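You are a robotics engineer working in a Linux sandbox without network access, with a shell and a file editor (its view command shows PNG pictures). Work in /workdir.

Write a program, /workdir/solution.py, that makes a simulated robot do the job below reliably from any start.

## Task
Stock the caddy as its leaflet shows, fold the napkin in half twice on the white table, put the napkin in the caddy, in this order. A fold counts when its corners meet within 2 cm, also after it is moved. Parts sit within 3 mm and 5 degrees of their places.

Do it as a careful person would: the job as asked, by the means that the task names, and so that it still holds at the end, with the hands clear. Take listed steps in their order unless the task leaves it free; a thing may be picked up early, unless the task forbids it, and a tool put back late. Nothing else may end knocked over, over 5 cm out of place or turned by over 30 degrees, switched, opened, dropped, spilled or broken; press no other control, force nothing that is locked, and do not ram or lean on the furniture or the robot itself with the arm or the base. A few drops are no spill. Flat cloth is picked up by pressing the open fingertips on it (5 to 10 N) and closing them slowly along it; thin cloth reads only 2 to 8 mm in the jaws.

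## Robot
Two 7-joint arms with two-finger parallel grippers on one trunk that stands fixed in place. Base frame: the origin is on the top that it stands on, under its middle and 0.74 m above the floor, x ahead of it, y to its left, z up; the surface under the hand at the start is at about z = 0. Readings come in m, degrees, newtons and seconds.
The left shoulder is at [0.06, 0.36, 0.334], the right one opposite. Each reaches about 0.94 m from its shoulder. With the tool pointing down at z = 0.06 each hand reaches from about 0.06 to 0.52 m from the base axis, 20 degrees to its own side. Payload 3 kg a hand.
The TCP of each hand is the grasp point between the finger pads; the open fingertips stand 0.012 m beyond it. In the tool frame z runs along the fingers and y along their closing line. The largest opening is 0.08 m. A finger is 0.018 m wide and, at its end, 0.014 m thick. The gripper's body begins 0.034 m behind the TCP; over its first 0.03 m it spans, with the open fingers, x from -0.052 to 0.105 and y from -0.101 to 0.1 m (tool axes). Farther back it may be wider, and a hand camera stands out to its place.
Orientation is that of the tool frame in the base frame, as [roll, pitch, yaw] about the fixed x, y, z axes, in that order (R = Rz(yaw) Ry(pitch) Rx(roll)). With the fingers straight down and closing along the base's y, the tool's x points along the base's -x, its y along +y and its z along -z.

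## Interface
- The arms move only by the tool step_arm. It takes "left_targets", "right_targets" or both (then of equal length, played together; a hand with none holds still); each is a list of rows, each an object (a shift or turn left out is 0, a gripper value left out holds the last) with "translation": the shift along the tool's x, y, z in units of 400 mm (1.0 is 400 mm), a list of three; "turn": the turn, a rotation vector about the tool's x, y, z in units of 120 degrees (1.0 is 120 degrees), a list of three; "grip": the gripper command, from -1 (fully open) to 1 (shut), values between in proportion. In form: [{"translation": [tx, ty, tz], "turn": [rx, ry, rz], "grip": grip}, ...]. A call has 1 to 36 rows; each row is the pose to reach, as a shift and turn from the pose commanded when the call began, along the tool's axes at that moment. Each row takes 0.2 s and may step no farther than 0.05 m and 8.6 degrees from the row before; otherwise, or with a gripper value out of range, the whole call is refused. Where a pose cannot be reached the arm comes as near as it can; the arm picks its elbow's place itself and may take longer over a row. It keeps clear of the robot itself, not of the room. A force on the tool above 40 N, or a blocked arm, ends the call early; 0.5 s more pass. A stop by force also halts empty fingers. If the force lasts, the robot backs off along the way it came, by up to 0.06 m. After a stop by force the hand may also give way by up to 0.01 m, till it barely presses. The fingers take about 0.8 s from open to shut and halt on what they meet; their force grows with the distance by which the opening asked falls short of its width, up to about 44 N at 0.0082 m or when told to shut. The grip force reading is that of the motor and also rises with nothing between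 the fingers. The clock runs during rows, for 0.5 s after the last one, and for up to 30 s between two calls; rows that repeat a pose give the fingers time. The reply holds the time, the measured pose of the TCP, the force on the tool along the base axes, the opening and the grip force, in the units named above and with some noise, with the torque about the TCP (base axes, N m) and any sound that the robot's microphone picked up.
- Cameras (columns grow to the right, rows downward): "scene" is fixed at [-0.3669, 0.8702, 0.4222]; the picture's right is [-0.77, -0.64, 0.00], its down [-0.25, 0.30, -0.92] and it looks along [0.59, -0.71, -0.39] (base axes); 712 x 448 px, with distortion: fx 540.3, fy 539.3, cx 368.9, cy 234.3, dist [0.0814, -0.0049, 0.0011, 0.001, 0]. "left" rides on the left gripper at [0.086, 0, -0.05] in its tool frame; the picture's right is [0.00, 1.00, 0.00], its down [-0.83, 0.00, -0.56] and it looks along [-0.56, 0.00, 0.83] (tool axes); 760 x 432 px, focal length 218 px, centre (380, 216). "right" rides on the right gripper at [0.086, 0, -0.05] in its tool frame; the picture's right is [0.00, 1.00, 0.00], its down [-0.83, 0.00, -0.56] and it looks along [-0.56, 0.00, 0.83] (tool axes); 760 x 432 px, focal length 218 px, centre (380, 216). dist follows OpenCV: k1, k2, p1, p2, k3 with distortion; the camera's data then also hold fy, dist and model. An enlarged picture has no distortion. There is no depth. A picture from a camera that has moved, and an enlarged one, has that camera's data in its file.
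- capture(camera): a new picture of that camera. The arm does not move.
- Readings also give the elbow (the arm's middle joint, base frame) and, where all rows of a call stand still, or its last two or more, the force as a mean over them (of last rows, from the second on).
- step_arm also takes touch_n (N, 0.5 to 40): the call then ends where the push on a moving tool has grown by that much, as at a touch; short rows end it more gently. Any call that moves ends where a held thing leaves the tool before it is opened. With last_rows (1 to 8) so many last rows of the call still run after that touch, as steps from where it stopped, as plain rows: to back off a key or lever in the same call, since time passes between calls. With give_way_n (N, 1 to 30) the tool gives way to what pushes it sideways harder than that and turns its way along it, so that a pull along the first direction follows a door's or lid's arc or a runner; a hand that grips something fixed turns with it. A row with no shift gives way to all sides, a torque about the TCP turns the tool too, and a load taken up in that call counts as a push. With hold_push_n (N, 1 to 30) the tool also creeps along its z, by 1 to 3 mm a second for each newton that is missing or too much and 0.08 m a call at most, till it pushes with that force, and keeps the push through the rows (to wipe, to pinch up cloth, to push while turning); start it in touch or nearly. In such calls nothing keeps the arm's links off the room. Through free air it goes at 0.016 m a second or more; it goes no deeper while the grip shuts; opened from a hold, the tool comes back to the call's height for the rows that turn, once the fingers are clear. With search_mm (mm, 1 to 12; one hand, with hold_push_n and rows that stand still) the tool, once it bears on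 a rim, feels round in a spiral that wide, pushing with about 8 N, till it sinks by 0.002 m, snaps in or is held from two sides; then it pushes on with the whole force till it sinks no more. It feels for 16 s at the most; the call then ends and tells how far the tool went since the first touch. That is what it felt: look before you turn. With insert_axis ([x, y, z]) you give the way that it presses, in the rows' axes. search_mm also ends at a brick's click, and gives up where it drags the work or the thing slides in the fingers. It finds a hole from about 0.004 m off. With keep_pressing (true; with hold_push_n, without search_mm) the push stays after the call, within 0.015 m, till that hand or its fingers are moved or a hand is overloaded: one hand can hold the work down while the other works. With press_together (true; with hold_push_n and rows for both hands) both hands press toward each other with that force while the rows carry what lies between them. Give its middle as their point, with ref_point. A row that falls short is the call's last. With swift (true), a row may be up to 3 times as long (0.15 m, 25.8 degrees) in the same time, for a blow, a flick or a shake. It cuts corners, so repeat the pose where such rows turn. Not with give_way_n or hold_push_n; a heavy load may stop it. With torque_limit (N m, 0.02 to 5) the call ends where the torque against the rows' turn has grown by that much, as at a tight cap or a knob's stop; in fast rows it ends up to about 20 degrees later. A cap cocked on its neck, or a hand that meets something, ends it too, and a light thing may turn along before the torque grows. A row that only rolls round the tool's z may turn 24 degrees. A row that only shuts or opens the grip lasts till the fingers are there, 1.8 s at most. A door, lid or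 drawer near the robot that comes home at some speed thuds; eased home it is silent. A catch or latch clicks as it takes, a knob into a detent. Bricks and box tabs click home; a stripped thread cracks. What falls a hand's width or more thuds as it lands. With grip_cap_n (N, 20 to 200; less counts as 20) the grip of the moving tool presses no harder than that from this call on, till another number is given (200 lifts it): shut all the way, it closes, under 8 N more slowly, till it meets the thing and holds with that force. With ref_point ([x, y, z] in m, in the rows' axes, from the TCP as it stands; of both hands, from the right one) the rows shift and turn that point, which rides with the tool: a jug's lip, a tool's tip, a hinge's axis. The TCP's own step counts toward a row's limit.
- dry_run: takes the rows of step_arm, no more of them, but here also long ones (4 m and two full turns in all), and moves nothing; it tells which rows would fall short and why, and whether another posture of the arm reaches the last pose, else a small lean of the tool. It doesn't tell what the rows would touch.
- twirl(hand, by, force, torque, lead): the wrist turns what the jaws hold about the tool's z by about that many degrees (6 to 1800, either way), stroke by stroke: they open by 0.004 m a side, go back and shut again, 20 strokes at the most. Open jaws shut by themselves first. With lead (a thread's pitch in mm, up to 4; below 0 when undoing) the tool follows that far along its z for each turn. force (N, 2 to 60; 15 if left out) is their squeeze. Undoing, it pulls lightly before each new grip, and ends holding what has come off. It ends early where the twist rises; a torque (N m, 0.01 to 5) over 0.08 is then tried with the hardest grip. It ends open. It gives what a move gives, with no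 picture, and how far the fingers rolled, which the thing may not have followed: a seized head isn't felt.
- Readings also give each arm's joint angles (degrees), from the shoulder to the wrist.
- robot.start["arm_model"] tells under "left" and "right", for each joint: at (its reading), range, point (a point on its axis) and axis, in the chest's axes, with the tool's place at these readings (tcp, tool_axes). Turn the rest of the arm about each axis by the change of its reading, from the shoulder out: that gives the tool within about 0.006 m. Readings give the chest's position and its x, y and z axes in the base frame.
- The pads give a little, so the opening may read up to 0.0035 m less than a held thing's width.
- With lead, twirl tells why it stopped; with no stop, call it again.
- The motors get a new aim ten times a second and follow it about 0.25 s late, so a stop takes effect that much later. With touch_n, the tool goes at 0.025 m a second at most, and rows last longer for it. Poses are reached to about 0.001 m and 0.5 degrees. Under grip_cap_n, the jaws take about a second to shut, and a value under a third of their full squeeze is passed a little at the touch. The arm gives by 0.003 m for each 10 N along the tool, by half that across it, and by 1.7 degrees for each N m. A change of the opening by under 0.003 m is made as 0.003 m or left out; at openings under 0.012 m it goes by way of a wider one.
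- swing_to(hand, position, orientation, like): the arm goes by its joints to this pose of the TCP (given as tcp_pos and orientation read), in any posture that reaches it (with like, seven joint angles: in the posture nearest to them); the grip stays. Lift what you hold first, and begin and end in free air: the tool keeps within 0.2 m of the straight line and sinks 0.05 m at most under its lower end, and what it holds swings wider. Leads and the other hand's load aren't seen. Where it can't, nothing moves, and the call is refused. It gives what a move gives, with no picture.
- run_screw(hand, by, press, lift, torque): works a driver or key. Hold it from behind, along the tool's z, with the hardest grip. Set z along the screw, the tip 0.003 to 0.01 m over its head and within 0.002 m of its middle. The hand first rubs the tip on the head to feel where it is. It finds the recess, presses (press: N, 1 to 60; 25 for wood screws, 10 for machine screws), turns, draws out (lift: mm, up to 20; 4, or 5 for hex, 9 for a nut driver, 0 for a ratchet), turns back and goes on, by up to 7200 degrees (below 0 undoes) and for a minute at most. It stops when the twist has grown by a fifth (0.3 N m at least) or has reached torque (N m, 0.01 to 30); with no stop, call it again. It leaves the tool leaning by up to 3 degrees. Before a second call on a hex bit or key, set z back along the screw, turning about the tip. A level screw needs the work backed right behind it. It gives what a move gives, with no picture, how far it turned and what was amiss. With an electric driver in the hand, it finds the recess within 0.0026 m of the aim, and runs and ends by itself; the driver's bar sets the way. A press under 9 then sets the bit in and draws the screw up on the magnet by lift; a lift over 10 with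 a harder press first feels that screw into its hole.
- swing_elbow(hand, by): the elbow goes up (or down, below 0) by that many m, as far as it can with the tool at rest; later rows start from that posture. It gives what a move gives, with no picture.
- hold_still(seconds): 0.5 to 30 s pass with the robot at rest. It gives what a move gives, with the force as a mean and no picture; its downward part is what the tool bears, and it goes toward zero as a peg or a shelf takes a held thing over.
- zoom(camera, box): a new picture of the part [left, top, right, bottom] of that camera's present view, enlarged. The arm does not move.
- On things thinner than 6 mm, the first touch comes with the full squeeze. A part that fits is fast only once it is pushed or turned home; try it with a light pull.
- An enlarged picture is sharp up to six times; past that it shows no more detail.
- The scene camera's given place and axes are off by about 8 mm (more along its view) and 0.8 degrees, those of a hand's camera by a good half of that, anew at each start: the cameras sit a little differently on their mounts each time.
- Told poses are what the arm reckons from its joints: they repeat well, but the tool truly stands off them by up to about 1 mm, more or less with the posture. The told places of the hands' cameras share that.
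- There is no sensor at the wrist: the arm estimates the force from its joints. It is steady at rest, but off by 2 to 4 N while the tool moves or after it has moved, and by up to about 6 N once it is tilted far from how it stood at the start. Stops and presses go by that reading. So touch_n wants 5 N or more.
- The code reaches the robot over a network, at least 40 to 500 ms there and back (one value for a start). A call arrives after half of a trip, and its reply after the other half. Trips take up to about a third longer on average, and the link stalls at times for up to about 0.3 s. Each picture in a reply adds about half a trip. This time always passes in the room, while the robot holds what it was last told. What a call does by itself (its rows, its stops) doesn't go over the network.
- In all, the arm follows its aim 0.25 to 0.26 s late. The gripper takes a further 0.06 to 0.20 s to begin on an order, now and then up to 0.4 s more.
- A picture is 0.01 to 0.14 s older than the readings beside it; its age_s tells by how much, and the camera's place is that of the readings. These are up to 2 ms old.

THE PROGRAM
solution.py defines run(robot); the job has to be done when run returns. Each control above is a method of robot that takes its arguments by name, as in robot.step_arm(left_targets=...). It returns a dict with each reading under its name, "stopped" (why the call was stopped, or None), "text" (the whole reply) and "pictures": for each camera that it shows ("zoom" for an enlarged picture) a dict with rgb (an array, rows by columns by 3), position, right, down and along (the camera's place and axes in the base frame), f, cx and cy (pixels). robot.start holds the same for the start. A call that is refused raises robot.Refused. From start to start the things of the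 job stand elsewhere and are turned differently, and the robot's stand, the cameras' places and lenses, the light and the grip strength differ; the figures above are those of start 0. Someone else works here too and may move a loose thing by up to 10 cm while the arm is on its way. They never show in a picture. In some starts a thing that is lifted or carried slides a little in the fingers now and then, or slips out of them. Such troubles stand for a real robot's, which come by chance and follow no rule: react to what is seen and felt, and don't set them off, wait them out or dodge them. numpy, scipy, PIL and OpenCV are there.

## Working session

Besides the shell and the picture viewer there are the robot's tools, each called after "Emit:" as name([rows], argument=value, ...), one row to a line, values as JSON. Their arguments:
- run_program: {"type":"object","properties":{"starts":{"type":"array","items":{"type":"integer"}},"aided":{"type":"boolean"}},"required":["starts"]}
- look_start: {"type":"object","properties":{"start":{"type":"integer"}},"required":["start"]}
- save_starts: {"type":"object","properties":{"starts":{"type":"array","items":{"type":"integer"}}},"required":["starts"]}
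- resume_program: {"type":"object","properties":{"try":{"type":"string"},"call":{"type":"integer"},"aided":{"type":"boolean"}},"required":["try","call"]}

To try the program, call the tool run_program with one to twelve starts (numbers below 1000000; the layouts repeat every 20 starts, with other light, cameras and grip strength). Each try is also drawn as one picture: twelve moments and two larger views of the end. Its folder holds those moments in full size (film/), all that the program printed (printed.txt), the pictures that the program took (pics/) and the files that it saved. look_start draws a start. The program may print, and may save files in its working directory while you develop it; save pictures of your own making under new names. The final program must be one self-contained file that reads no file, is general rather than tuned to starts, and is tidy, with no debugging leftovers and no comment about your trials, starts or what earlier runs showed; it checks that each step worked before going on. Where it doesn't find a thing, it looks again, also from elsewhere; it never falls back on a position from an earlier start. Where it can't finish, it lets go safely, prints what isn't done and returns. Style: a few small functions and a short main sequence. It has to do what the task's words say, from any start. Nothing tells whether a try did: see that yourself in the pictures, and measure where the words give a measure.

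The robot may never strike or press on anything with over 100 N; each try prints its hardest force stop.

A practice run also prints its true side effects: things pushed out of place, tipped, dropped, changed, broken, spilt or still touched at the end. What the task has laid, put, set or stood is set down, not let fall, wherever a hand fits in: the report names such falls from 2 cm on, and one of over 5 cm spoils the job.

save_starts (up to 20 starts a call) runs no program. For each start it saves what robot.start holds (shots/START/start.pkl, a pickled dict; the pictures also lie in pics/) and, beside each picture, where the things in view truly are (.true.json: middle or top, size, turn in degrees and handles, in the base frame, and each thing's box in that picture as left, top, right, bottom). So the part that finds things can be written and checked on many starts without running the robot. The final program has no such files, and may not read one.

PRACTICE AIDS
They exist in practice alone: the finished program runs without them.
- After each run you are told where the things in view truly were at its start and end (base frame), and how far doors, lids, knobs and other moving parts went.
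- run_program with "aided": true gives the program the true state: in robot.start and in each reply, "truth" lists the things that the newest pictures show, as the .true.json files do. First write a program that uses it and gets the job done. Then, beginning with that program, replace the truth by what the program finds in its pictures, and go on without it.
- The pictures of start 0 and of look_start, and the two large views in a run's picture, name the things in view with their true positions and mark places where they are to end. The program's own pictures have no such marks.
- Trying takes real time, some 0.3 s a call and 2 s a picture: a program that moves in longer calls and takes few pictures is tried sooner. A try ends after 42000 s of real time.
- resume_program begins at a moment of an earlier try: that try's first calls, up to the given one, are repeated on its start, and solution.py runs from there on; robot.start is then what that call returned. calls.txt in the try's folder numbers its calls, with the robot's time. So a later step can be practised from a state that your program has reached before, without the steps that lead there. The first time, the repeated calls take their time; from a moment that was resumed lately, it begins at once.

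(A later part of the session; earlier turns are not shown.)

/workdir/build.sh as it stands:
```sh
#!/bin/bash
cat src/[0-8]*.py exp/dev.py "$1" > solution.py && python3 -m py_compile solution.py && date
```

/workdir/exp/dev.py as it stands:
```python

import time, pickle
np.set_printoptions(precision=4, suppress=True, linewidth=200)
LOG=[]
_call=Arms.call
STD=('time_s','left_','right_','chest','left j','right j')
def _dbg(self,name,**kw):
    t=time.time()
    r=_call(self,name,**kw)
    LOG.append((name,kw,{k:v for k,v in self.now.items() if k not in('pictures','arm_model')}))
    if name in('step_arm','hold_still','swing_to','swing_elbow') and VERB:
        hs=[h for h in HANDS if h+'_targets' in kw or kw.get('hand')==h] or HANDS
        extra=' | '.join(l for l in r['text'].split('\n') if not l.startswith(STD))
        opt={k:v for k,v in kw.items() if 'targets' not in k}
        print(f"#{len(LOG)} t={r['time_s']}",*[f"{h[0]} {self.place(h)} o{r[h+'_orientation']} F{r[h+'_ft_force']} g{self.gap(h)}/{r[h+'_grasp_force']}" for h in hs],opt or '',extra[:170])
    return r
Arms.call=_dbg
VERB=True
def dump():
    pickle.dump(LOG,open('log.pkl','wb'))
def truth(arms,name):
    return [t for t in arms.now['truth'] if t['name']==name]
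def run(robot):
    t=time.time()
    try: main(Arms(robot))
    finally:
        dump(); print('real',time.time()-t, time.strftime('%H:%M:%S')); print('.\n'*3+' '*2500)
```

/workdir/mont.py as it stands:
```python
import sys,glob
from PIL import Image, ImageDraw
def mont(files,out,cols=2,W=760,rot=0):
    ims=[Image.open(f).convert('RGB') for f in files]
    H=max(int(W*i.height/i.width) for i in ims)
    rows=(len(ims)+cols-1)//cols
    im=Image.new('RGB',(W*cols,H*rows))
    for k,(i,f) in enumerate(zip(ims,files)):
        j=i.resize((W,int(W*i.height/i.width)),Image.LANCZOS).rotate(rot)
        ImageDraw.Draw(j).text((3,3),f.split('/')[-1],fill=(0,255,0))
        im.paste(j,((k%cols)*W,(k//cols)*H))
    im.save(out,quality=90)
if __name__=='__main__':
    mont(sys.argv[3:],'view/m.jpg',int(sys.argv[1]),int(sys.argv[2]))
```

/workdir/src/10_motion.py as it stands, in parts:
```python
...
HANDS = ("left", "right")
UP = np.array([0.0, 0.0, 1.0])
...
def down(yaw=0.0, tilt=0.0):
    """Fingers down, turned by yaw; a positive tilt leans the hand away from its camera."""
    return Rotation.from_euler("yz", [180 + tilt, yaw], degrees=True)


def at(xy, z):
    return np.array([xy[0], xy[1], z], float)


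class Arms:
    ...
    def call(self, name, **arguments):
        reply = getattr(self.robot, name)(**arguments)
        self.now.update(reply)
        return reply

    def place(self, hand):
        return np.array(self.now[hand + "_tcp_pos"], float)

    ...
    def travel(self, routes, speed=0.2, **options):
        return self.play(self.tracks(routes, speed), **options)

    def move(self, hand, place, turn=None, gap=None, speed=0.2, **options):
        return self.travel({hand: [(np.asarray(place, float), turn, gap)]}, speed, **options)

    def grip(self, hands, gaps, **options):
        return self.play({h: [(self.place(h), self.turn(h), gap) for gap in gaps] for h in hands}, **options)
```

```bash
cd /workdir && cat > pr.sh <<'E'
#!/bin/bash
for d in "$@"; do for f in runs/$d*/printed.txt; do echo "== $f"; grep -v '^[. ]*$' $f | cut -c1-${W:-280}; done; done
E
chmod +x pr.sh; ./pr.sh 004; python3 mont.py 3 560 $(ls runs/004_start6/pics/*.png | tail -6)
```

```text
== runs/004_start6/printed.txt
   napkin [[0.303, -0.286, 0.001], [0.255, -0.159, 0.001], [0.4, 0.118, 0.007], [0.326, -0.182, 0.029]] 0.3 0.052
#1 t=34.9 r [ 0.3509 -0.2993  0.2507] o[179.8, -0.1, 180.0] F[0.6, 0.4, -0.3] g0.08/0.0  
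#2 t=38.8 l [0.3961 0.0991 0.0207] o[-179.8, 0.0, -89.7] F[-0.3, -1.1, 1.8] g0.0304/0.0  
#3 t=40.2 l [0.3967 0.099  0.014 ] o[-179.9, 0.0, -89.8] F[0.6, -2.1, 1.0] g0.0304/0.2 {'touch_n': 6} stopped in row 4 (left hand): the force on the tool changed by as much as was asked; the commanded pose now lies on the row's line, as far along as the tool got
#4 t=41.0 l [0.3964 0.0999 0.0139] o[-179.8, -0.1, -89.7] F[0.8, -2.6, 5.5] g0.0303/0.0  
#5 t=48.3 l [0.3965 0.1002 0.0144] o[-179.8, 0.0, -90.0] F[1.9, -0.9, 7.4] g0.0065/7.6  
#7 t=52.4 r [ 0.2722 -0.1492  0.0465] o[179.9, 0.2, -150.1] F[-0.4, 0.9, -0.1] g0.0296/0.1  right hand out of reach, approached as far as the arm can: row 9 (row 9: the arm would meet the other arm; short by 0.026 m and 0.0 degrees)
#8 t=55.5 r [ 0.2721 -0.1493  0.0145] o[-180.0, 0.3, -150.1] F[-0.4, 0.3, 1.2] g0.0296/0.1 {'touch_n': 6} stopped in row 10 (right hand): the force on the tool changed by as much as was asked; the commanded pose now lies on the row's line, as far along as the tool got
#9 t=56.3 r [ 0.2718 -0.149   0.014 ] o[-179.8, 0.5, -150.1] F[-0.9, -0.9, 14.1] g0.0297/1.3  
#10 t=57.4 r [ 0.2708 -0.1499  0.0151] o[-179.7, 0.3, -150.2] F[-0.6, -1.0, 0.7] g0.0226/0.1  stops so far: 1, the hardest at 58 N | stopped in row 2 (right hand): the force on the tool passed its limit at 58 N (the readings are from after the stop); the commanded
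   napkin [[0.275, -0.292, 0.001], [0.25, -0.154, 0.001], [0.397, 0.119, 0.001], [0.319, -0.176, 0.019]] 0.31 0.051
#12 t=62.7 l [0.2    0.     0.3705] o[-179.8, -0.3, -179.9] F[1.2, -1.6, -0.9] g0.0015/41.1 r [ 0.2792 -0.2402  0.3684] o[-180.0, 0.1, -150.2] F[-0.7, 1.3, -0.5] g0.0226/0.1  stops so far: 1, the hardest at 58 N
   napkin [[0.218, -0.072, 0.001], [0.117, 0.017, 0.056], [0.203, 0.003, 0.357], [0.135, -0.042, 0.1]] 0.08 0.372
#14 t=65.4 l [0.1964 0.0133 0.3698] o[-179.8, -0.3, -179.8] F[0.6, -1.3, -0.6] g0.0015/41.3 r [ 0.2844 -0.2518  0.3676] o[-179.9, 0.0, -150.0] F[0.3, -0.5, -0.1] g0.0226/0.0 {'touch_n': 5} the right forearm leant on something, up to 132 N | hardest press of base, trunk or arm so 
dist 0.2793328659502852
#15 t=66.5 l [0.1963 0.0132 0.3698] o[-179.9, -0.3, -179.8] F[0.6, -1.2, -0.5] g0.0015/41.2 r [ 0.2844 -0.2518  0.3676] o[-179.9, -0.1, -150.0] F[0.5, -0.5, -0.3] g0.0226/0.1 {'seconds': 0.5} hardest press of base, trunk or arm so far: 131 N | stops so far: 2, the hardest at 58 N
   napkin [[0.208, -0.073, 0.001], [0.109, 0.026, 0.055], [0.2, 0.016, 0.356], [0.143, -0.033, 0.098]] 0.09 0.371
#17 t=67.5 l [0.1984 0.0066 0.3696] o[-179.9, -0.3, -179.8] F[0.5, -0.7, -1.0] g0.0015/40.7 r [ 0.282  -0.2451  0.3673] o[-179.9, -0.1, -150.0] F[-0.3, -1.2, 0.1] g0.0226/0.0  hardest press of base, trunk or arm so far: 131 N | stops so far: 2, the hardest at 58 N
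#18 t=71.6 l [0.5121 0.1096 0.0196] o[-179.8, -0.3, -179.8] F[0.3, -1.7, -0.8] g0.0015/41.3 r [ 0.5962 -0.142   0.0204] o[-179.9, -0.1, -150.0] F[-0.2, -0.8, -1.8] g0.0226/0.0  hardest press of base, trunk or arm so far: 131 N | stops so far: 2, the hardest at 58 N
   napkin [[0.202, -0.07, 0.001], [0.195, -0.007, 0.033], [0.501, 0.129, 0.016], [0.271, -0.027, 0.001]] 0.31 0.034
#20 t=73.0 l [0.5119 0.1094 0.0197] o[-179.8, -0.3, -179.8] F[0.3, -1.8, -1.0] g0.0295/0.1 r [ 0.5959 -0.1417  0.0205] o[-179.9, -0.1, -150.0] F[0.3, -0.3, -0.9] g0.0296/0.0  hardest press of base, trunk or arm so far: 131 N | stops so far: 2, the hardest at 58 N
#21 t=76.8 l [0.3504 0.2489 0.3506] o[179.8, -0.1, 135.1] F[0.8, -0.3, -0.2] g0.0799/0.0 r [ 0.439  -0.1507  0.2788] o[-179.9, -34.1, -179.9] F[0.2, -2.5, -0.2] g0.0796/0.0  hardest press of base, trunk or arm so far: 131 N | stops so far: 2, the hardest at 58 N
   napkin [[0.202, -0.07, 0.001], [0.195, -0.007, 0.032], [0.49, 0.144, 0.004], [0.271, -0.027, 0.001]] 0.32 0.033
real 245.38760638237 10:37:27
```

View /workdir/view/m.jpg

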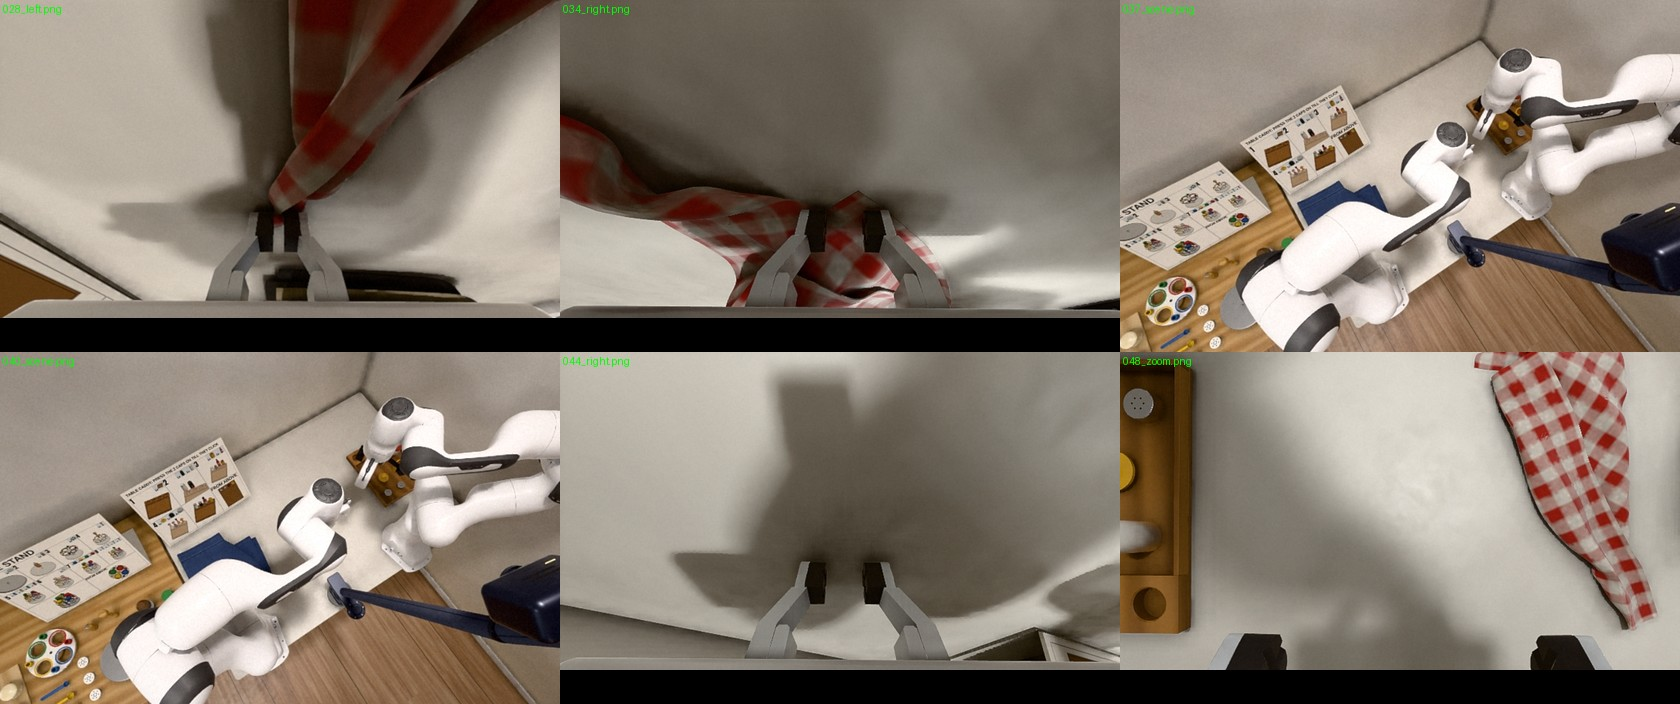

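```bash
cd /workdir && cat > jl.py <<'E'
import pickle,sys,glob
for f in sorted(glob.glob(f'runs/{sys.argv[1]}*/log.pkl')):
    print(f)
    for i,(n,kw,r) in enumerate(pickle.load(open(f,'rb'))):
        if n in('step_arm','swing_to','swing_elbow'):
            for h in ('left','right'):
                if h+'_targets' in kw or kw.get('hand')==h: print(i+1,h[0],r[h+'_tcp_pos'],r[h+'_joint angles'],'elb',r[h+'_elbow'])
            if 'leant' in r['text']: print(r['stopped'],[l for l in r['text'].split('\n') if 'leant' in l])
E
python3 jl.py 004; python3 jl.py 003
```

```text
runs/004_start6/log.pkl
1 r [0.3509, -0.2993, 0.2507] [-1.0, -42.0, 14.4, 168.4, 12.2, 53.4, 2.4] elb [-0.0918, -0.3371, 0.6222]
2 l [0.3961, 0.0991, 0.0207] [113.2, 54.1, -62.0, 140.9, 84.1, 45.8, 74.3] elb [0.0171, 0.0751, 0.488]
3 l [0.3967, 0.099, 0.014] [112.2, 54.6, -60.8, 140.4, 85.0, 45.5, 73.6] elb [0.0201, 0.0731, 0.4838]
4 l [0.3964, 0.0999, 0.0139] [112.1, 54.5, -60.8, 140.5, 85.2, 45.4, 73.4] elb [0.0209, 0.073, 0.4851]
5 l [0.3965, 0.1002, 0.0144] [112.1, 54.4, -60.8, 140.5, 84.9, 45.3, 73.3] elb [0.0209, 0.073, 0.4851]
7 r [0.2722, -0.1492, 0.0465] [75.9, 9.7, -17.5, 168.1, 49.9, 3.8, -21.1] elb [0.1158, -0.2391, 0.632]
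8 r [0.2721, -0.1493, 0.0145] [43.7, 18.6, 13.5, 165.2, 51.3, -5.7, -24.6] elb [0.1749, -0.224, 0.608]
9 r [0.2718, -0.149, 0.014] [43.4, 18.8, 14.0, 165.2, 51.4, -6.2, -24.5] elb [0.175, -0.223, 0.6071]
10 r [0.2708, -0.1499, 0.0151] [44.7, 18.3, 12.9, 165.5, 51.5, -5.6, -24.2] elb [0.1721, -0.2229, 0.6089]
12 l [0.2, 0.0, 0.3705] [87.6, -31.7, -16.7, 142.7, -9.0, 68.1, 76.8] elb [0.0801, 0.4601, 0.6441]
12 r [0.2792, -0.2402, 0.3684] [61.9, -66.0, -24.6, 159.0, -22.5, 85.1, 23.4] elb [-0.032, -0.6041, 0.5311]
14 l [0.1964, 0.0133, 0.3698] [86.7, -34.3, -16.0, 144.8, -9.2, 68.7, 77.0] elb [0.0762, 0.4739, 0.6401]
14 r [0.2844, -0.2518, 0.3676] [57.3, -65.5, -23.5, 159.3, -21.5, 84.7, 19.2] elb [-0.0509, -0.5932, 0.5341]
stopped in row 5 (right hand): the arm was blocked (forearm on something outside); the commanded pose is now the measured one ['the right forearm leant on something, up to 132 N']
17 l [0.1984, 0.0066, 0.3696] [86.8, -32.9, -16.0, 143.8, -8.9, 68.3, 76.8] elb [0.0772, 0.466, 0.6419]
17 r [0.282, -0.2451, 0.3673] [57.9, -64.8, -22.8, 159.3, -20.7, 84.2, 20.0] elb [-0.0479, -0.592, 0.5371]
18 l [0.5121, 0.1096, 0.0196] [56.2, 33.5, -22.9, 129.6, 34.6, 22.9, 4.5] elb [0.2189, 0.1801, 0.5551]
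18 r [0.5962, -0.142, 0.0204] [55.7, 42.9, -31.6, 116.1, 41.2, 32.6, -35.0] elb [0.2457, -0.164, 0.5181]
20 l [0.5119, 0.1094, 0.0197] [56.2, 33.5, -22.9, 129.6, 34.5, 22.9, 4.5] elb [0.2188, 0.1798, 0.5559]
20 r [0.5959, -0.1417, 0.0205] [55.7, 42.8, -31.6, 116.2, 41.2, 32.5, -35.0] elb [0.2457, -0.164, 0.5181]
21 l [0.3504, 0.2489, 0.3506] [60.3, -53.8, -32.7, 154.1, -26.9, 76.6, 1.4] elb [-0.0069, 0.5681, 0.5771]
21 r [0.439, -0.1507, 0.2788] [77.9, 5.6, -56.0, 120.9, 15.9, 88.8, 15.5] elb [0.143, -0.2991, 0.6442]
runs/003_start4/log.pkl
1 l [0.4, 0.0496, 0.2504] [26.9, -11.9, 5.1, 152.8, 89.9, 45.4, -130.8] elb [0.0701, 0.3471, 0.66]
1 r [0.4002, -0.2996, 0.2504] [10.5, -29.7, -0.5, 161.1, -0.5, 48.7, 10.4] elb [-0.0231, -0.3761, 0.6491]
4 r [0.3998, -0.3001, 0.2498] [-6.4, -31.1, 17.5, 161.1, 11.8, 49.3, 91.2] elb [-0.0318, -0.3251, 0.6451]
7 r [0.4803, -0.5494, 0.2496] [-23.4, -8.3, -0.9, 141.4, -0.1, 46.8, 65.8] elb [0.0919, -0.3749, 0.6591]
9 r [0.4798, -0.5515, 0.2496] [-20.1, -8.1, -4.4, 141.1, -0.9, 47.2, 21.1] elb [0.0922, -0.3789, 0.6582]
runs/003_start6/log.pkl
1 r [0.2991, -0.4798, 0.2503] [-3.4, -35.8, -43.1, 160.0, 8.6, 72.6, -129.7] elb [-0.0792, -0.4079, 0.6261]
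2 l [0.482, -0.1482, 0.0256] [48.3, 45.4, 2.1, 99.2, -2.8, 35.6, 88.9] elb [0.2459, 0.1469, 0.4972]
3 l [0.4813, -0.1468, 0.0136] [48.3, 46.7, 2.0, 98.9, -2.8, 34.6, 88.9] elb [0.2479, 0.1442, 0.491]
4 l [0.4821, -0.1475, 0.0136] [48.2, 46.7, 2.1, 99.0, -2.6, 34.1, 88.7] elb [0.2489, 0.1439, 0.4912]
6 l [0.3996, -0.1516, 0.4971] [47.9, 11.1, 9.9, 80.0, -2.1, 89.2, 57.4] elb [0.144, 0.2459, 0.628]
9 l [0.379, 0.1013, 0.0307] [60.3, 20.7, -15.0, 150.5, 29.3, 10.7, 107.7] elb [0.1711, 0.2087, 0.6011]
11 l [0.3787, 0.1008, 0.0306] [60.8, 20.8, -15.5, 150.4, 28.8, 11.2, 108.2] elb [0.17, 0.2081, 0.6011]
12 l [0.38, 0.12, 0.2] [154.8, 27.0, -114.4, 152.8, 35.7, 45.2, 101.1] elb [-0.0101, 0.2439, 0.631]
13 l [0.3509, 0.2506, 0.3502] [142.9, 66.0, -135.4, 152.3, 39.8, 86.9, -18.2] elb [-0.1157, 0.154, 0.516]
13 r [0.4396, -0.1501, 0.2798] [0.3, 3.3, 23.1, 121.1, 11.7, 87.6, 19.7] elb [0.1539, -0.3271, 0.645]
```

```bash
cd /workdir
cat > kin.py <<'E'
import pickle,numpy as np,glob
from scipy.spatial.transform import Rotation as R
np.set_printoptions(precision=1,suppress=True,linewidth=200)
M=pickle.load(open('shots/0/start.pkl','rb'))['arm_model']
def fk(h,q):
    m=M[h];Rm=np.eye(3);t=np.array([0,0,0.334]);ax=[];pt=[]
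    for i in range(7):
        a=np.array(m['axis'][i]);p=np.array(m['point'][i])
        ax.append(Rm@a);pt.append(Rm@p+t)
        r=R.from_rotvec(a/np.linalg.norm(a)*np.radians(q[i]-m['at'][i])).as_matrix()
        t=t+Rm@(p-r@p);Rm=Rm@r
    p=Rm@np.array(m['tcp'])+t;T=Rm@np.array(m['tool_axes']).T
    ax=np.array(ax);pt=np.array(pt)
    J=np.vstack([np.cross(ax,p-pt).T,ax.T])
    return p,R.from_matrix(T),J,pt
def swivel(h,q):
    _,_,_,pt=fk(h,q);u=pt[4]-pt[0];u/=np.linalg.norm(u);e=pt[3]-pt[0];e-=u*(e@u)
    z=np.array([0,0,1.])-u*u[2];z/=np.linalg.norm(z)
    return np.degrees(np.arctan2(np.cross(z,e)@u,z@e))
def ik(h,q,p,T,W=np.ones(7),it=6):
    q=np.array(q,float)
    for _ in range(it):
        p0,T0,J,_=fk(h,q);e=np.r_[p-p0,(T*T0.inv()).as_rotvec()]
        q+=np.degrees(W*(J.T@np.linalg.solve((J*W)@J.T+1e-6*np.eye(6),e)))
    return q
def moves(pat):
    for f in sorted(glob.glob(f'runs/{pat}*/log.pkl')):
        prev=None
        for i,(n,kw,r) in enumerate(pickle.load(open(f,'rb'))):
            if prev and n=='step_arm' and not r['stopped']:
                for h in('left','right'):
                    if h+'_targets' in kw:
                        q0=np.array(prev[h+'_joint angles']);q1=np.array(r[h+'_joint angles'])
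                        if abs(q0-q1).max()>4: yield f,i+1,h,q0,q1,kw[h+'_targets']
            prev=r
if __name__=='__main__':
    import sys
    for f,i,h,q0,q1,rows in moves(sys.argv[1]):
        p0,T0,_,_=fk(h,q0);q=q0
        for r in rows: q=ik(h,q,p0+T0.apply(np.array(r['translation'])*.4),T0*R.from_rotvec(np.array(r['turn'])*120,degrees=True))
        print(f[5:15],i,h[0],len(rows),q0[:3],'->',q1[:3],'minnorm',q[:3],'swivel %.0f -> %.0f (mn %.0f)'%(swivel(h,q0),swivel(h,q1),swivel(h,q)))
E
python3 kin.py 00
```

```text
003_start4 4 r 12 [ 10.5 -29.7  -0.5] -> [ -6.4 -31.1  17.5] minnorm [ -6.1 -30.9  17.1] swivel 0 -> -10 (mn -10)
003_start4 7 r 7 [ -6.4 -31.1  17.5] -> [-23.4  -8.3  -0.9] minnorm [-23.4  -8.3  -1. ] swivel -10 -> 0 (mn 0)
003_start4 9 r 6 [-23.4  -8.3  -0.9] -> [-20.1  -8.1  -4.4] minnorm [-20.2  -8.3  -4.2] swivel 0 -> 1 (mn 1)
003_start6 2 l 9 [36.4  2.9  4. ] -> [48.3 45.4  2.1] minnorm [48.  45.2  2.4] swivel -0 -> -2 (mn -2)
003_start6 6 l 13 [48.2 46.7  2.1] -> [47.9 11.1  9.9] minnorm [48.5 11.   9.1] swivel -2 -> -2 (mn -2)
003_start6 9 l 21 [47.9 11.1  9.9] -> [ 60.3  20.7 -15. ] minnorm [44.5 19.7 -3.8] swivel -2 -> 5 (mn 1)
003_start6 12 l 5 [ 60.8  20.8 -15.5] -> [ 154.8   27.  -114.4] minnorm [ 73.4 -15.5 -38.4] swivel 6 -> 25 (mn -10)
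003_start6 13 l 14 [ 154.8   27.  -114.4] -> [ 142.9   66.  -135.4] minnorm [ 179.    47.8 -161.1] swivel 25 -> 59 (mn 20)
003_start6 13 r 14 [ -3.4 -35.7 -43. ] -> [ 0.3  3.3 23.1] minnorm [-0.7  3.3 24.1] swivel 25 -> 1 (mn 1)
004_start6 2 l 15 [ 142.9   66.  -135.4] -> [113.2  54.1 -62. ] minnorm [124.1  77.6 -71.3] swivel 59 -> 48 (mn 74)
004_start6 7 r 9 [ -1.  -42.1  14.4] -> [ 75.9   9.7 -17.5] minnorm [45.6 15.9 -8.5] swivel -11 -> -3 (mn -3)
004_start6 12 l 13 [112.2  54.2 -60.7] -> [ 87.6 -31.7 -16.7] minnorm [ 183.7   53.4 -128.9] swivel 48 -> -11 (mn 52)
004_start6 12 r 13 [44.7 18.3 12.9] -> [ 61.9 -66.  -24.6] minnorm [ 66.4 -67.7 -27.5] swivel 4 -> 41 (mn 46)
004_start6 18 l 17 [ 86.8 -32.9 -16. ] -> [ 56.2  33.5 -22.9] minnorm [ 58.5  34.1 -25. ] swivel -11 -> 13 (mn 14)
004_start6 18 r 17 [ 57.9 -64.8 -22.8] -> [ 55.7  42.9 -31.6] minnorm [ 58.8  44.3 -34.7] swivel 37 -> -21 (mn -24)
004_start6 21 l 12 [ 56.2  33.5 -22.9] -> [ 60.3 -53.8 -32.7] minnorm [ 61.7 -54.9 -34. ] swivel 13 -> -37 (mn -39)
004_start6 21 r 12 [ 55.7  42.8 -31.6] -> [ 77.9   5.6 -56. ] minnorm [ 79.2   5.6 -57.4] swivel -21 -> -5 (mn -5)
```

```bash
cd /workdir
python3 - <<'E' >> exp/dev.py
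import pickle
print('KEYS=',[tuple(pickle.load(open(f'shots/{s}/start.pkl','rb'))['left_tcp_pos']) for s in range(20)])
print('''def which(a): return int(np.argmin(np.linalg.norm(np.array(KEYS)-a.place('left'),axis=1)))''')
E
cat > exp/cl.py <<'E'
def nap(a):
    t=truth(a,'napkin')
    if t:
        c=np.array(t[0]['own_corners'])
        print('   napkin',t[0]['own_corners'],t[0]['lies_open'],t[0]['top_z'],'vu',np.round(1000*np.c_[(c-W)@V,(c-W)@U]).astype(int).tolist())
        return c
def P(*v): return np.array(v,float)
def unit(v): return np.asarray(v,float)/np.linalg.norm(v)
def heading(v): return np.degrees(np.arctan2(v[1],v[0]))
W=P(0.37,-0.145,0);V=unit(P(1,1,0));U=unit(P(-1,1,0));SIDE={'left':1,'right':-1}
def wp(v,u,z): return W+v*V+u*U+z*UP
def pinch(a,g,w=0.03,n=3,push=7,hi=0.12):
    a.travel({h:[(at(xy,hi),R,w),(at(xy,0.019),None,w)] for h,(xy,R) in g.items()})
    a.grip(list(g),[w]*5+list(np.linspace(w,0,n+1)[1:]),hold_push_n=push)
def top(a,xy=(0.44,-0.15),z=0.3):
    a.travel({'left':[(at(a.place('left'),0.15),None),(np.array([0.33,0.12,0.3]),down(-45),0.08)],'right':[(at(a.place('right'),0.15),None),(at(xy,z),down(0,30),0.08)]})
    a.call('zoom',camera='right',box=[200,30,560,330]); return nap(a)
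def stretch(a,most):
    u=unit(a.place('left')-a.place('right')); d=(most-np.linalg.norm(a.place('left')-a.place('right')))/2
    a.travel({h:[(a.place(h)+SIDE[h]*d*u,None)] for h in HANDS},speed=0.025,touch_n=5)
    d=np.linalg.norm(a.place('left')-a.place('right'))
    a.call('hold_still',seconds=0.5)
    print('dist',d); return d
E
cat exp/cl.py - > exp/e5.py <<'E'
def main(a):
    s=which(a); c=nap(a)
    a.move('left',[0.33,0.12,0.3],down(-45))
    top(a)
    gl={0:P(0.485,-0.143),1:P(0.455,-0.135),2:P(0.475,-0.18),3:P(0.445,-0.133),4:P(0.485,-0.143),5:P(0.455,-0.135)}[s]
    gr=P(0.378,-0.343)
    a.move('right',at(gr,0.2),down(45))
    pinch(a,{'right':(gr,down(45))})
    a.call('capture',camera='right')
    pinch(a,{'left':(gl,down(-135))})
    a.call('capture',camera='left'); nap(a)
    a.travel({h:[(at(a.place(h),0.15),None),(wp(-0.12,SIDE[h]*0.13,0.33),down(45-SIDE[h]*90))] for h in HANDS})
    d=stretch(a,0.46)/2-0.005
    a.call('capture',camera='scene');a.call('capture',camera='right'); nap(a)
    if s<4:
        a.travel({h:[(wp(-0.14,SIDE[h]*d,0.28),None),(wp(-0.1,SIDE[h]*d,0.2),None),(wp(0.12,SIDE[h]*d,0.02),None),(wp(0.14,SIDE[h]*d,0.02),None)] for h in HANDS},speed=0.15)
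    else:
        a.travel({h:[(wp(-0.0,SIDE[h]*d,0.28),None),(wp(0,SIDE[h]*d,0.02),None)] for h in HANDS},speed=0.15)
    a.grip(HANDS,[0.03])
    top(a)
E
./build.sh exp/e5.py
```

```text
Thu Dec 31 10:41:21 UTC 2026
```

Emit:
run_program(starts=[0,1,2,3,4,5], aided=true)

```text
start 0: the program ran to its end; ended at 43 s after 19 calls; force stops 1, the hardest at 63 N; side effects: none; picture: runs/005_start0/film.png
truly, at the start (base frame, m): white salt shaker middle [0.402, -0.447, 0.04], turned 90.0 degrees; black pepper shaker middle [0.402, -0.52, 0.04], turned 90.0 degrees; hot sauce bottle middle [0.402, -0.593, 0.064], turned -90.0 degrees; honey pot middle [0.328, -0.56, 0.031], turned 90.0 degrees; honey pot lid middle [0.328, -0.48, 0.021], turned 90.0 degrees; steel shaker cap middle [0.254, -0.447, 0.014], turned 90.0 degrees; steel shaker cap middle [0.254, -0.52, 0.014], turned 90.0 degrees; black sauce cap middle [0.254, -0.593, 0.015], turned 90.0 degrees; napkin middle [0.411, -0.239, 0.024], its own corners [[0.364, -0.354, 0.004], [0.411, -0.261, 0.001], [0.502, -0.132, 0.001], [0.342, -0.228, 0.006]], 22% lying open; white table top [0.365, -0.085, 0.0], turned -90.0 degrees; caddy top [0.328, -0.52, 0.006], turned -90.0 degrees; wooden table caddy middle [0.357, -0.52, 0.011], turned -90.0 degrees; leaflet middle [0.659, 0.196, 0.133], turned -97.0 degrees
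truly, at the end (base frame, m): white salt shaker middle [0.402, -0.447, 0.04], turned 90.0 degrees; black pepper shaker middle [0.402, -0.52, 0.04], turned 90.0 degrees; hot sauce bottle middle [0.402, -0.593, 0.064], turned -90.0 degrees; honey pot middle [0.328, -0.56, 0.031], turned 90.0 degrees; honey pot lid middle [0.328, -0.48, 0.021], turned 90.0 degrees; steel shaker cap middle [0.254, -0.447, 0.014], turned 90.0 degrees; steel shaker cap middle [0.254, -0.52, 0.014], turned 90.0 degrees; black sauce cap middle [0.254, -0.593, 0.015], turned 90.0 degrees; napkin middle [0.2, -0.044, 0.017], its own corners [[0.196, -0.183, 0.001], [0.169, -0.065, 0.001], [0.318, 0.124, 0.007], [0.113, -0.103, 0.001]], 26% lying open; white table top [0.365, -0.085, 0.0], turned -90.0 degrees; caddy top [0.328, -0.52, 0.006], turned -90.0 degrees; blue shorts middle [0.334, 0.352, 0.04], its own corners (two of the hem, then the upper outer ends) [[0.391, 0.168, 0.034], [0.407, 0.186, 0.042], [0.487, 0.3, 0.033], [0.487, 0.289, 0.042]], the middle of its top edge [0.495, 0.48, 0.048], 33% lying open; folded beige shorts middle [0.346, 0.325, 0.024], turned -89.0 degrees; folded grey shorts middle [0.338, 0.322, 0.008], turned -91.0 degrees; leaflet middle [0.659, 0.196, 0.133], turned -97.0 degrees

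start 1: the program ran to its end; ended at 47 s after 19 calls; force stops 1, the hardest at 54 N; side effects: none; picture: runs/005_start1/film.png
truly, at the start (base frame, m): white salt shaker middle [0.402, -0.447, 0.04], turned 90.0 degrees; black pepper shaker middle [0.402, -0.52, 0.04], turned 90.0 degrees; hot sauce bottle middle [0.402, -0.593, 0.064], turned -90.0 degrees; honey pot middle [0.328, -0.56, 0.031], turned 90.0 degrees; honey pot lid middle [0.328, -0.48, 0.021], turned 90.0 degrees; steel shaker cap middle [0.254, -0.447, 0.014], turned 90.0 degrees; steel shaker cap middle [0.254, -0.52, 0.014], turned 90.0 degrees; black sauce cap middle [0.254, -0.593, 0.015], turned 90.0 degrees; napkin middle [0.411, -0.239, 0.024], its own corners [[0.364, -0.354, 0.004], [0.411, -0.261, 0.001], [0.502, -0.132, 0.001], [0.342, -0.228, 0.006]], 22% lying open; white table top [0.365, -0.085, 0.0], turned -90.0 degrees; caddy top [0.328, -0.52, 0.006], turned -90.0 degrees; wooden table caddy middle [0.357, -0.52, 0.011], turned -90.0 degrees; leaflet middle [0.632, 0.268, 0.133], turned -95.0 degrees
truly, at the end (base frame, m): white salt shaker middle [0.402, -0.447, 0.04], turned 90.0 degrees; black pepper shaker middle [0.402, -0.52, 0.04], turned 90.0 degrees; hot sauce bottle middle [0.402, -0.593, 0.064], turned -90.0 degrees; honey pot middle [0.328, -0.56, 0.031], turned 90.0 degrees; honey pot lid middle [0.328, -0.48, 0.021], turned 90.0 degrees; steel shaker cap middle [0.254, -0.447, 0.014], turned 90.0 degrees; steel shaker cap middle [0.254, -0.52, 0.014], turned 90.0 degrees; black sauce cap middle [0.254, -0.593, 0.015], turned 90.0 degrees; napkin middle [0.416, -0.244, 0.019], its own corners [[0.371, -0.363, 0.005],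 [0.411, -0.261, 0.001], [0.513, -0.147, 0.001], [0.34, -0.25, 0.001]], 22% lying open; white table top [0.365, -0.085, 0.0], turned -90.0 degrees; caddy top [0.328, -0.52, 0.006], turned -90.0 degrees; blue shorts middle [0.334, 0.352, 0.04], its own corners (two of the hem, then the upper outer ends) [[0.391, 0.168, 0.034], [0.407, 0.186, 0.042], [0.487, 0.3, 0.033], [0.487, 0.289, 0.042]], the middle of its top edge [0.495, 0.48, 0.048], 33% lying open; folded beige shorts middle [0.346, 0.325, 0.024], turned -89.0 degrees; folded grey shorts middle [0.338, 0.322, 0.008], turned -91.0 degrees; leaflet middle [0.632, 0.268, 0.133], turned -95.0 degrees

start 2: the program ran to its end; ended at 53 s after 19 calls; force stops 0; side effects: none; picture: runs/005_start2/film.png
truly, at the start (base frame, m): white salt shaker middle [0.402, -0.447, 0.04], turned 90.0 degrees; black pepper shaker middle [0.402, -0.52, 0.04], turned 90.0 degrees; hot sauce bottle middle [0.402, -0.593, 0.064], turned -90.0 degrees; honey pot middle [0.328, -0.56, 0.031], turned 90.0 degrees; honey pot lid middle [0.328, -0.48, 0.021], turned 90.0 degrees; steel shaker cap middle [0.254, -0.447, 0.014], turned 90.0 degrees; steel shaker cap middle [0.254, -0.52, 0.014], turned 90.0 degrees; black sauce cap middle [0.254, -0.593, 0.015], turned 90.0 degrees; napkin middle [0.411, -0.239, 0.024], its own corners [[0.364, -0.354, 0.004], [0.411, -0.261, 0.001], [0.502, -0.132, 0.001], [0.342, -0.228, 0.006]], 22% lying open; white table top [0.365, -0.085, 0.0], turned -90.0 degrees; caddy top [0.328, -0.52, 0.006], turned -90.0 degrees; wooden table caddy middle [0.357, -0.52, 0.011], turned -90.0 degrees; leaflet middle [0.632, 0.228, 0.133], turned -94.0 degrees
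truly, at the end (base frame, m): white salt shaker middle [0.402, -0.447, 0.04], turned 90.0 degrees; black pepper shaker middle [0.402, -0.52, 0.04], turned 90.0 degrees; hot sauce bottle middle [0.402, -0.593, 0.064], turned -90.0 degrees; honey pot middle [0.328, -0.56, 0.031], turned 90.0 degrees; honey pot lid middle [0.328, -0.48, 0.021], turned 90.0 degrees; steel shaker cap middle [0.254, -0.447, 0.014], turned 90.0 degrees; steel shaker cap middle [0.254, -0.52, 0.014], turned 90.0 degrees; black sauce cap middle [0.254, -0.593, 0.015], turned 90.0 degrees; napkin middle [0.504, -0.293, 0.015], its own corners [[0.644, -0.192, 0.03], [0.462, -0.324, 0.001], [0.494, -0.217, 0.001], [0.448, -0.379, 0.014]], 25% lying open; white table top [0.365, -0.085, 0.0], turned -90.0 degrees; caddy top [0.328, -0.52, 0.006], turned -90.0 degrees; blue shorts middle [0.334, 0.352, 0.04], its own corners (two of the hem, then the upper outer ends) [[0.391, 0.168, 0.034], [0.407, 0.186, 0.042], [0.487, 0.3, 0.033], [0.487, 0.289, 0.042]], the middle of its top edge [0.495, 0.48, 0.048], 33% lying open; folded beige shorts middle [0.346, 0.325, 0.024], turned -89.0 degrees; folded grey shorts middle [0.338, 0.322, 0.008], turned -91.0 degrees; leaflet middle [0.632, 0.228, 0.133], turned -94.0 degrees

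start 3: the program ran to its end; ended at 52 s after 19 calls; force stops 1, the hardest at 54 N; side effects: none; picture: runs/005_start3/film.png
truly, at the start (base frame, m): white salt shaker middle [0.402, -0.447, 0.04], turned 90.0 degrees; black pepper shaker middle [0.402, -0.52, 0.04], turned 90.0 degrees; hot sauce bottle middle [0.402, -0.593, 0.064], turned -90.0 degrees; honey pot middle [0.328, -0.56, 0.031], turned 90.0 degrees; honey pot lid middle [0.328, -0.48, 0.021], turned 90.0 degrees; steel shaker cap middle [0.254, -0.447, 0.014], turned 90.0 degrees; steel shaker cap middle [0.254, -0.52, 0.014], turned 90.0 degrees; black sauce cap middle [0.254, -0.593, 0.015], turned 90.0 degrees; napkin middle [0.411, -0.239, 0.024], its own corners [[0.363, -0.354, 0.004], [0.411, -0.261, 0.001], [0.502, -0.132, 0.001], [0.342, -0.228, 0.006]], 22% lying open; white table top [0.365, -0.085, 0.0], turned -90.0 degrees; caddy top [0.328, -0.52, 0.006], turned -90.0 degrees; wooden table caddy middle [0.357, -0.52, 0.011], turned -90.0 degrees; leaflet middle [0.643, 0.222, 0.133], turned -90.0 degrees
truly, at the end (base frame, m): white salt shaker middle [0.402, -0.447, 0.04], turned 90.0 degrees; black pepper shaker middle [0.402, -0.52, 0.04], turned 90.0 degrees; hot sauce bottle middle [0.402, -0.593, 0.064], turned -90.0 degrees; honey pot middle [0.328, -0.56, 0.031], turned 90.0 degrees; honey pot lid middle [0.328, -0.48, 0.021], turned 90.0 degrees; steel shaker cap middle [0.254, -0.447, 0.014], turned 90.0 degrees; steel shaker cap middle [0.254, -0.52, 0.014], turned 90.0 degrees; black sauce cap middle [0.254, -0.593, 0.015], turned 90.0 degrees; napkin middle [0.414, -0.243, 0.018], its own corners [[0.344, -0.339, 0.02], [0.411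, -0.261, 0.001], [0.509, -0.142, 0.001], [0.337, -0.252, 0.001]], 22% lying open; white table top [0.365, -0.085, 0.0], turned -90.0 degrees; caddy top [0.328, -0.52, 0.006], turned -90.0 degrees; blue shorts middle [0.334, 0.352, 0.04], its own corners (two of the hem, then the upper outer ends) [[0.391, 0.168, 0.034], [0.407, 0.186, 0.042], [0.487, 0.3, 0.033], [0.487, 0.289, 0.042]], the middle of its top edge [0.495, 0.479, 0.048], 33% lying open; folded beige shorts middle [0.346, 0.325, 0.024], turned -89.0 degrees; folded grey shorts middle [0.338, 0.322, 0.008], turned -91.0 degrees; leaflet middle [0.643, 0.222, 0.133], turned -90.0 degrees

start 4: the program ran to its end; ended at 50 s after 19 calls; force stops 0; side effects: none; picture: runs/005_start4/film.png
truly, at the start (base frame, m): white salt shaker middle [0.402, -0.447, 0.04], turned 90.0 degrees; black pepper shaker middle [0.402, -0.52, 0.04], turned 90.0 degrees; hot sauce bottle middle [0.402, -0.593, 0.064], turned -90.0 degrees; honey pot middle [0.328, -0.56, 0.031], turned 90.0 degrees; honey pot lid middle [0.328, -0.48, 0.021], turned 90.0 degrees; steel shaker cap middle [0.254, -0.447, 0.014], turned 90.0 degrees; steel shaker cap middle [0.254, -0.52, 0.014], turned 90.0 degrees; black sauce cap middle [0.254, -0.593, 0.015], turned 90.0 degrees; napkin middle [0.411, -0.239, 0.024], its own corners [[0.364, -0.354, 0.004], [0.411, -0.261, 0.001], [0.502, -0.132, 0.001], [0.342, -0.228, 0.006]], 22% lying open; white table top [0.365, -0.085, 0.0], turned -90.0 degrees; caddy top [0.328, -0.52, 0.006], turned -90.0 degrees; wooden table caddy middle [0.357, -0.52, 0.011], turned -90.0 degrees; leaflet middle [0.649, 0.197, 0.133], turned -92.0 degrees
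truly, at the end (base frame, m): white salt shaker middle [0.402, -0.447, 0.04], turned 90.0 degrees; black pepper shaker middle [0.402, -0.52, 0.04], turned 90.0 degrees; hot sauce bottle middle [0.402, -0.593, 0.064], turned -90.0 degrees; honey pot middle [0.328, -0.56, 0.031], turned 90.0 degrees; honey pot lid middle [0.328, -0.48, 0.021], turned 90.0 degrees; steel shaker cap middle [0.254, -0.447, 0.014], turned 90.0 degrees; steel shaker cap middle [0.254, -0.52, 0.014], turned 90.0 degrees; black sauce cap middle [0.254, -0.593, 0.015], turned 90.0 degrees; napkin middle [0.372, -0.145, 0.005], its own corners [[0.531, -0.316, 0.015], [0.39, -0.125, 0.001], [0.195, 0.016, 0.014], [0.382, -0.147, 0.001]], 30% lying open; white table top [0.365, -0.085, 0.0], turned -90.0 degrees; caddy top [0.328, -0.52, 0.006], turned -90.0 degrees; blue shorts middle [0.334, 0.352, 0.04], its own corners (two of the hem, then the upper outer ends) [[0.391, 0.168, 0.034], [0.407, 0.186, 0.042], [0.487, 0.3, 0.033], [0.487, 0.289, 0.042]], the middle of its top edge [0.495, 0.48, 0.048], 33% lying open; folded beige shorts middle [0.346, 0.325, 0.024], turned -89.0 degrees; folded grey shorts middle [0.338, 0.322, 0.008], turned -91.0 degrees; leaflet middle [0.649, 0.197, 0.133], turned -92.0 degrees

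start 5: the program ran to its end; ended at 54 s after 19 calls; force stops 1, the hardest at 50 N; side effects: none; picture: runs/005_start5/film.png
truly, at the start (base frame, m): white salt shaker middle [0.402, -0.447, 0.04], turned 90.0 degrees; black pepper shaker middle [0.402, -0.52, 0.04], turned 90.0 degrees; hot sauce bottle middle [0.402, -0.593, 0.064], turned -90.0 degrees; honey pot middle [0.328, -0.56, 0.031], turned 90.0 degrees; honey pot lid middle [0.328, -0.48, 0.021], turned 90.0 degrees; steel shaker cap middle [0.254, -0.447, 0.014], turned 90.0 degrees; steel shaker cap middle [0.254, -0.52, 0.014], turned 90.0 degrees; black sauce cap middle [0.254, -0.593, 0.015], turned 90.0 degrees; napkin middle [0.411, -0.239, 0.024], its own corners [[0.364, -0.354, 0.004], [0.411, -0.261, 0.001], [0.502, -0.132, 0.001], [0.342, -0.228, 0.006]], 22% lying open; white table top [0.365, -0.085, 0.0], turned -90.0 degrees; caddy top [0.328, -0.52, 0.006], turned -90.0 degrees; wooden table caddy middle [0.357, -0.52, 0.011], turned -90.0 degrees; leaflet middle [0.651, 0.173, 0.133], turned -89.0 degrees
truly, at the end (base frame, m): white salt shaker middle [0.402, -0.447, 0.04], turned 90.0 degrees; black pepper shaker middle [0.402, -0.52, 0.04], turned 90.0 degrees; hot sauce bottle middle [0.402, -0.593, 0.064], turned -90.0 degrees; honey pot middle [0.328, -0.56, 0.031], turned 90.0 degrees; honey pot lid middle [0.328, -0.48, 0.021], turned 90.0 degrees; steel shaker cap middle [0.254, -0.447, 0.014], turned 90.0 degrees; steel shaker cap middle [0.254, -0.52, 0.014], turned 90.0 degrees; black sauce cap middle [0.254, -0.593, 0.015], turned 90.0 degrees; napkin middle [0.413, -0.245, 0.018], its own corners [[0.343, -0.349, 0.034],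 [0.411, -0.261, 0.001], [0.512, -0.144, 0.001], [0.336, -0.249, 0.001]], 23% lying open; white table top [0.365, -0.085, 0.0], turned -90.0 degrees; caddy top [0.328, -0.52, 0.006], turned -90.0 degrees; blue shorts middle [0.334, 0.352, 0.04], its own corners (two of the hem, then the upper outer ends) [[0.391, 0.168, 0.034], [0.407, 0.186, 0.042], [0.487, 0.3, 0.033], [0.487, 0.289, 0.042]], the middle of its top edge [0.495, 0.48, 0.048], 33% lying open; folded beige shorts middle [0.346, 0.325, 0.024], turned -89.0 degrees; folded grey shorts middle [0.338, 0.322, 0.008], turned -91.0 degrees; leaflet middle [0.651, 0.173, 0.133], turned -89.0 degrees
```

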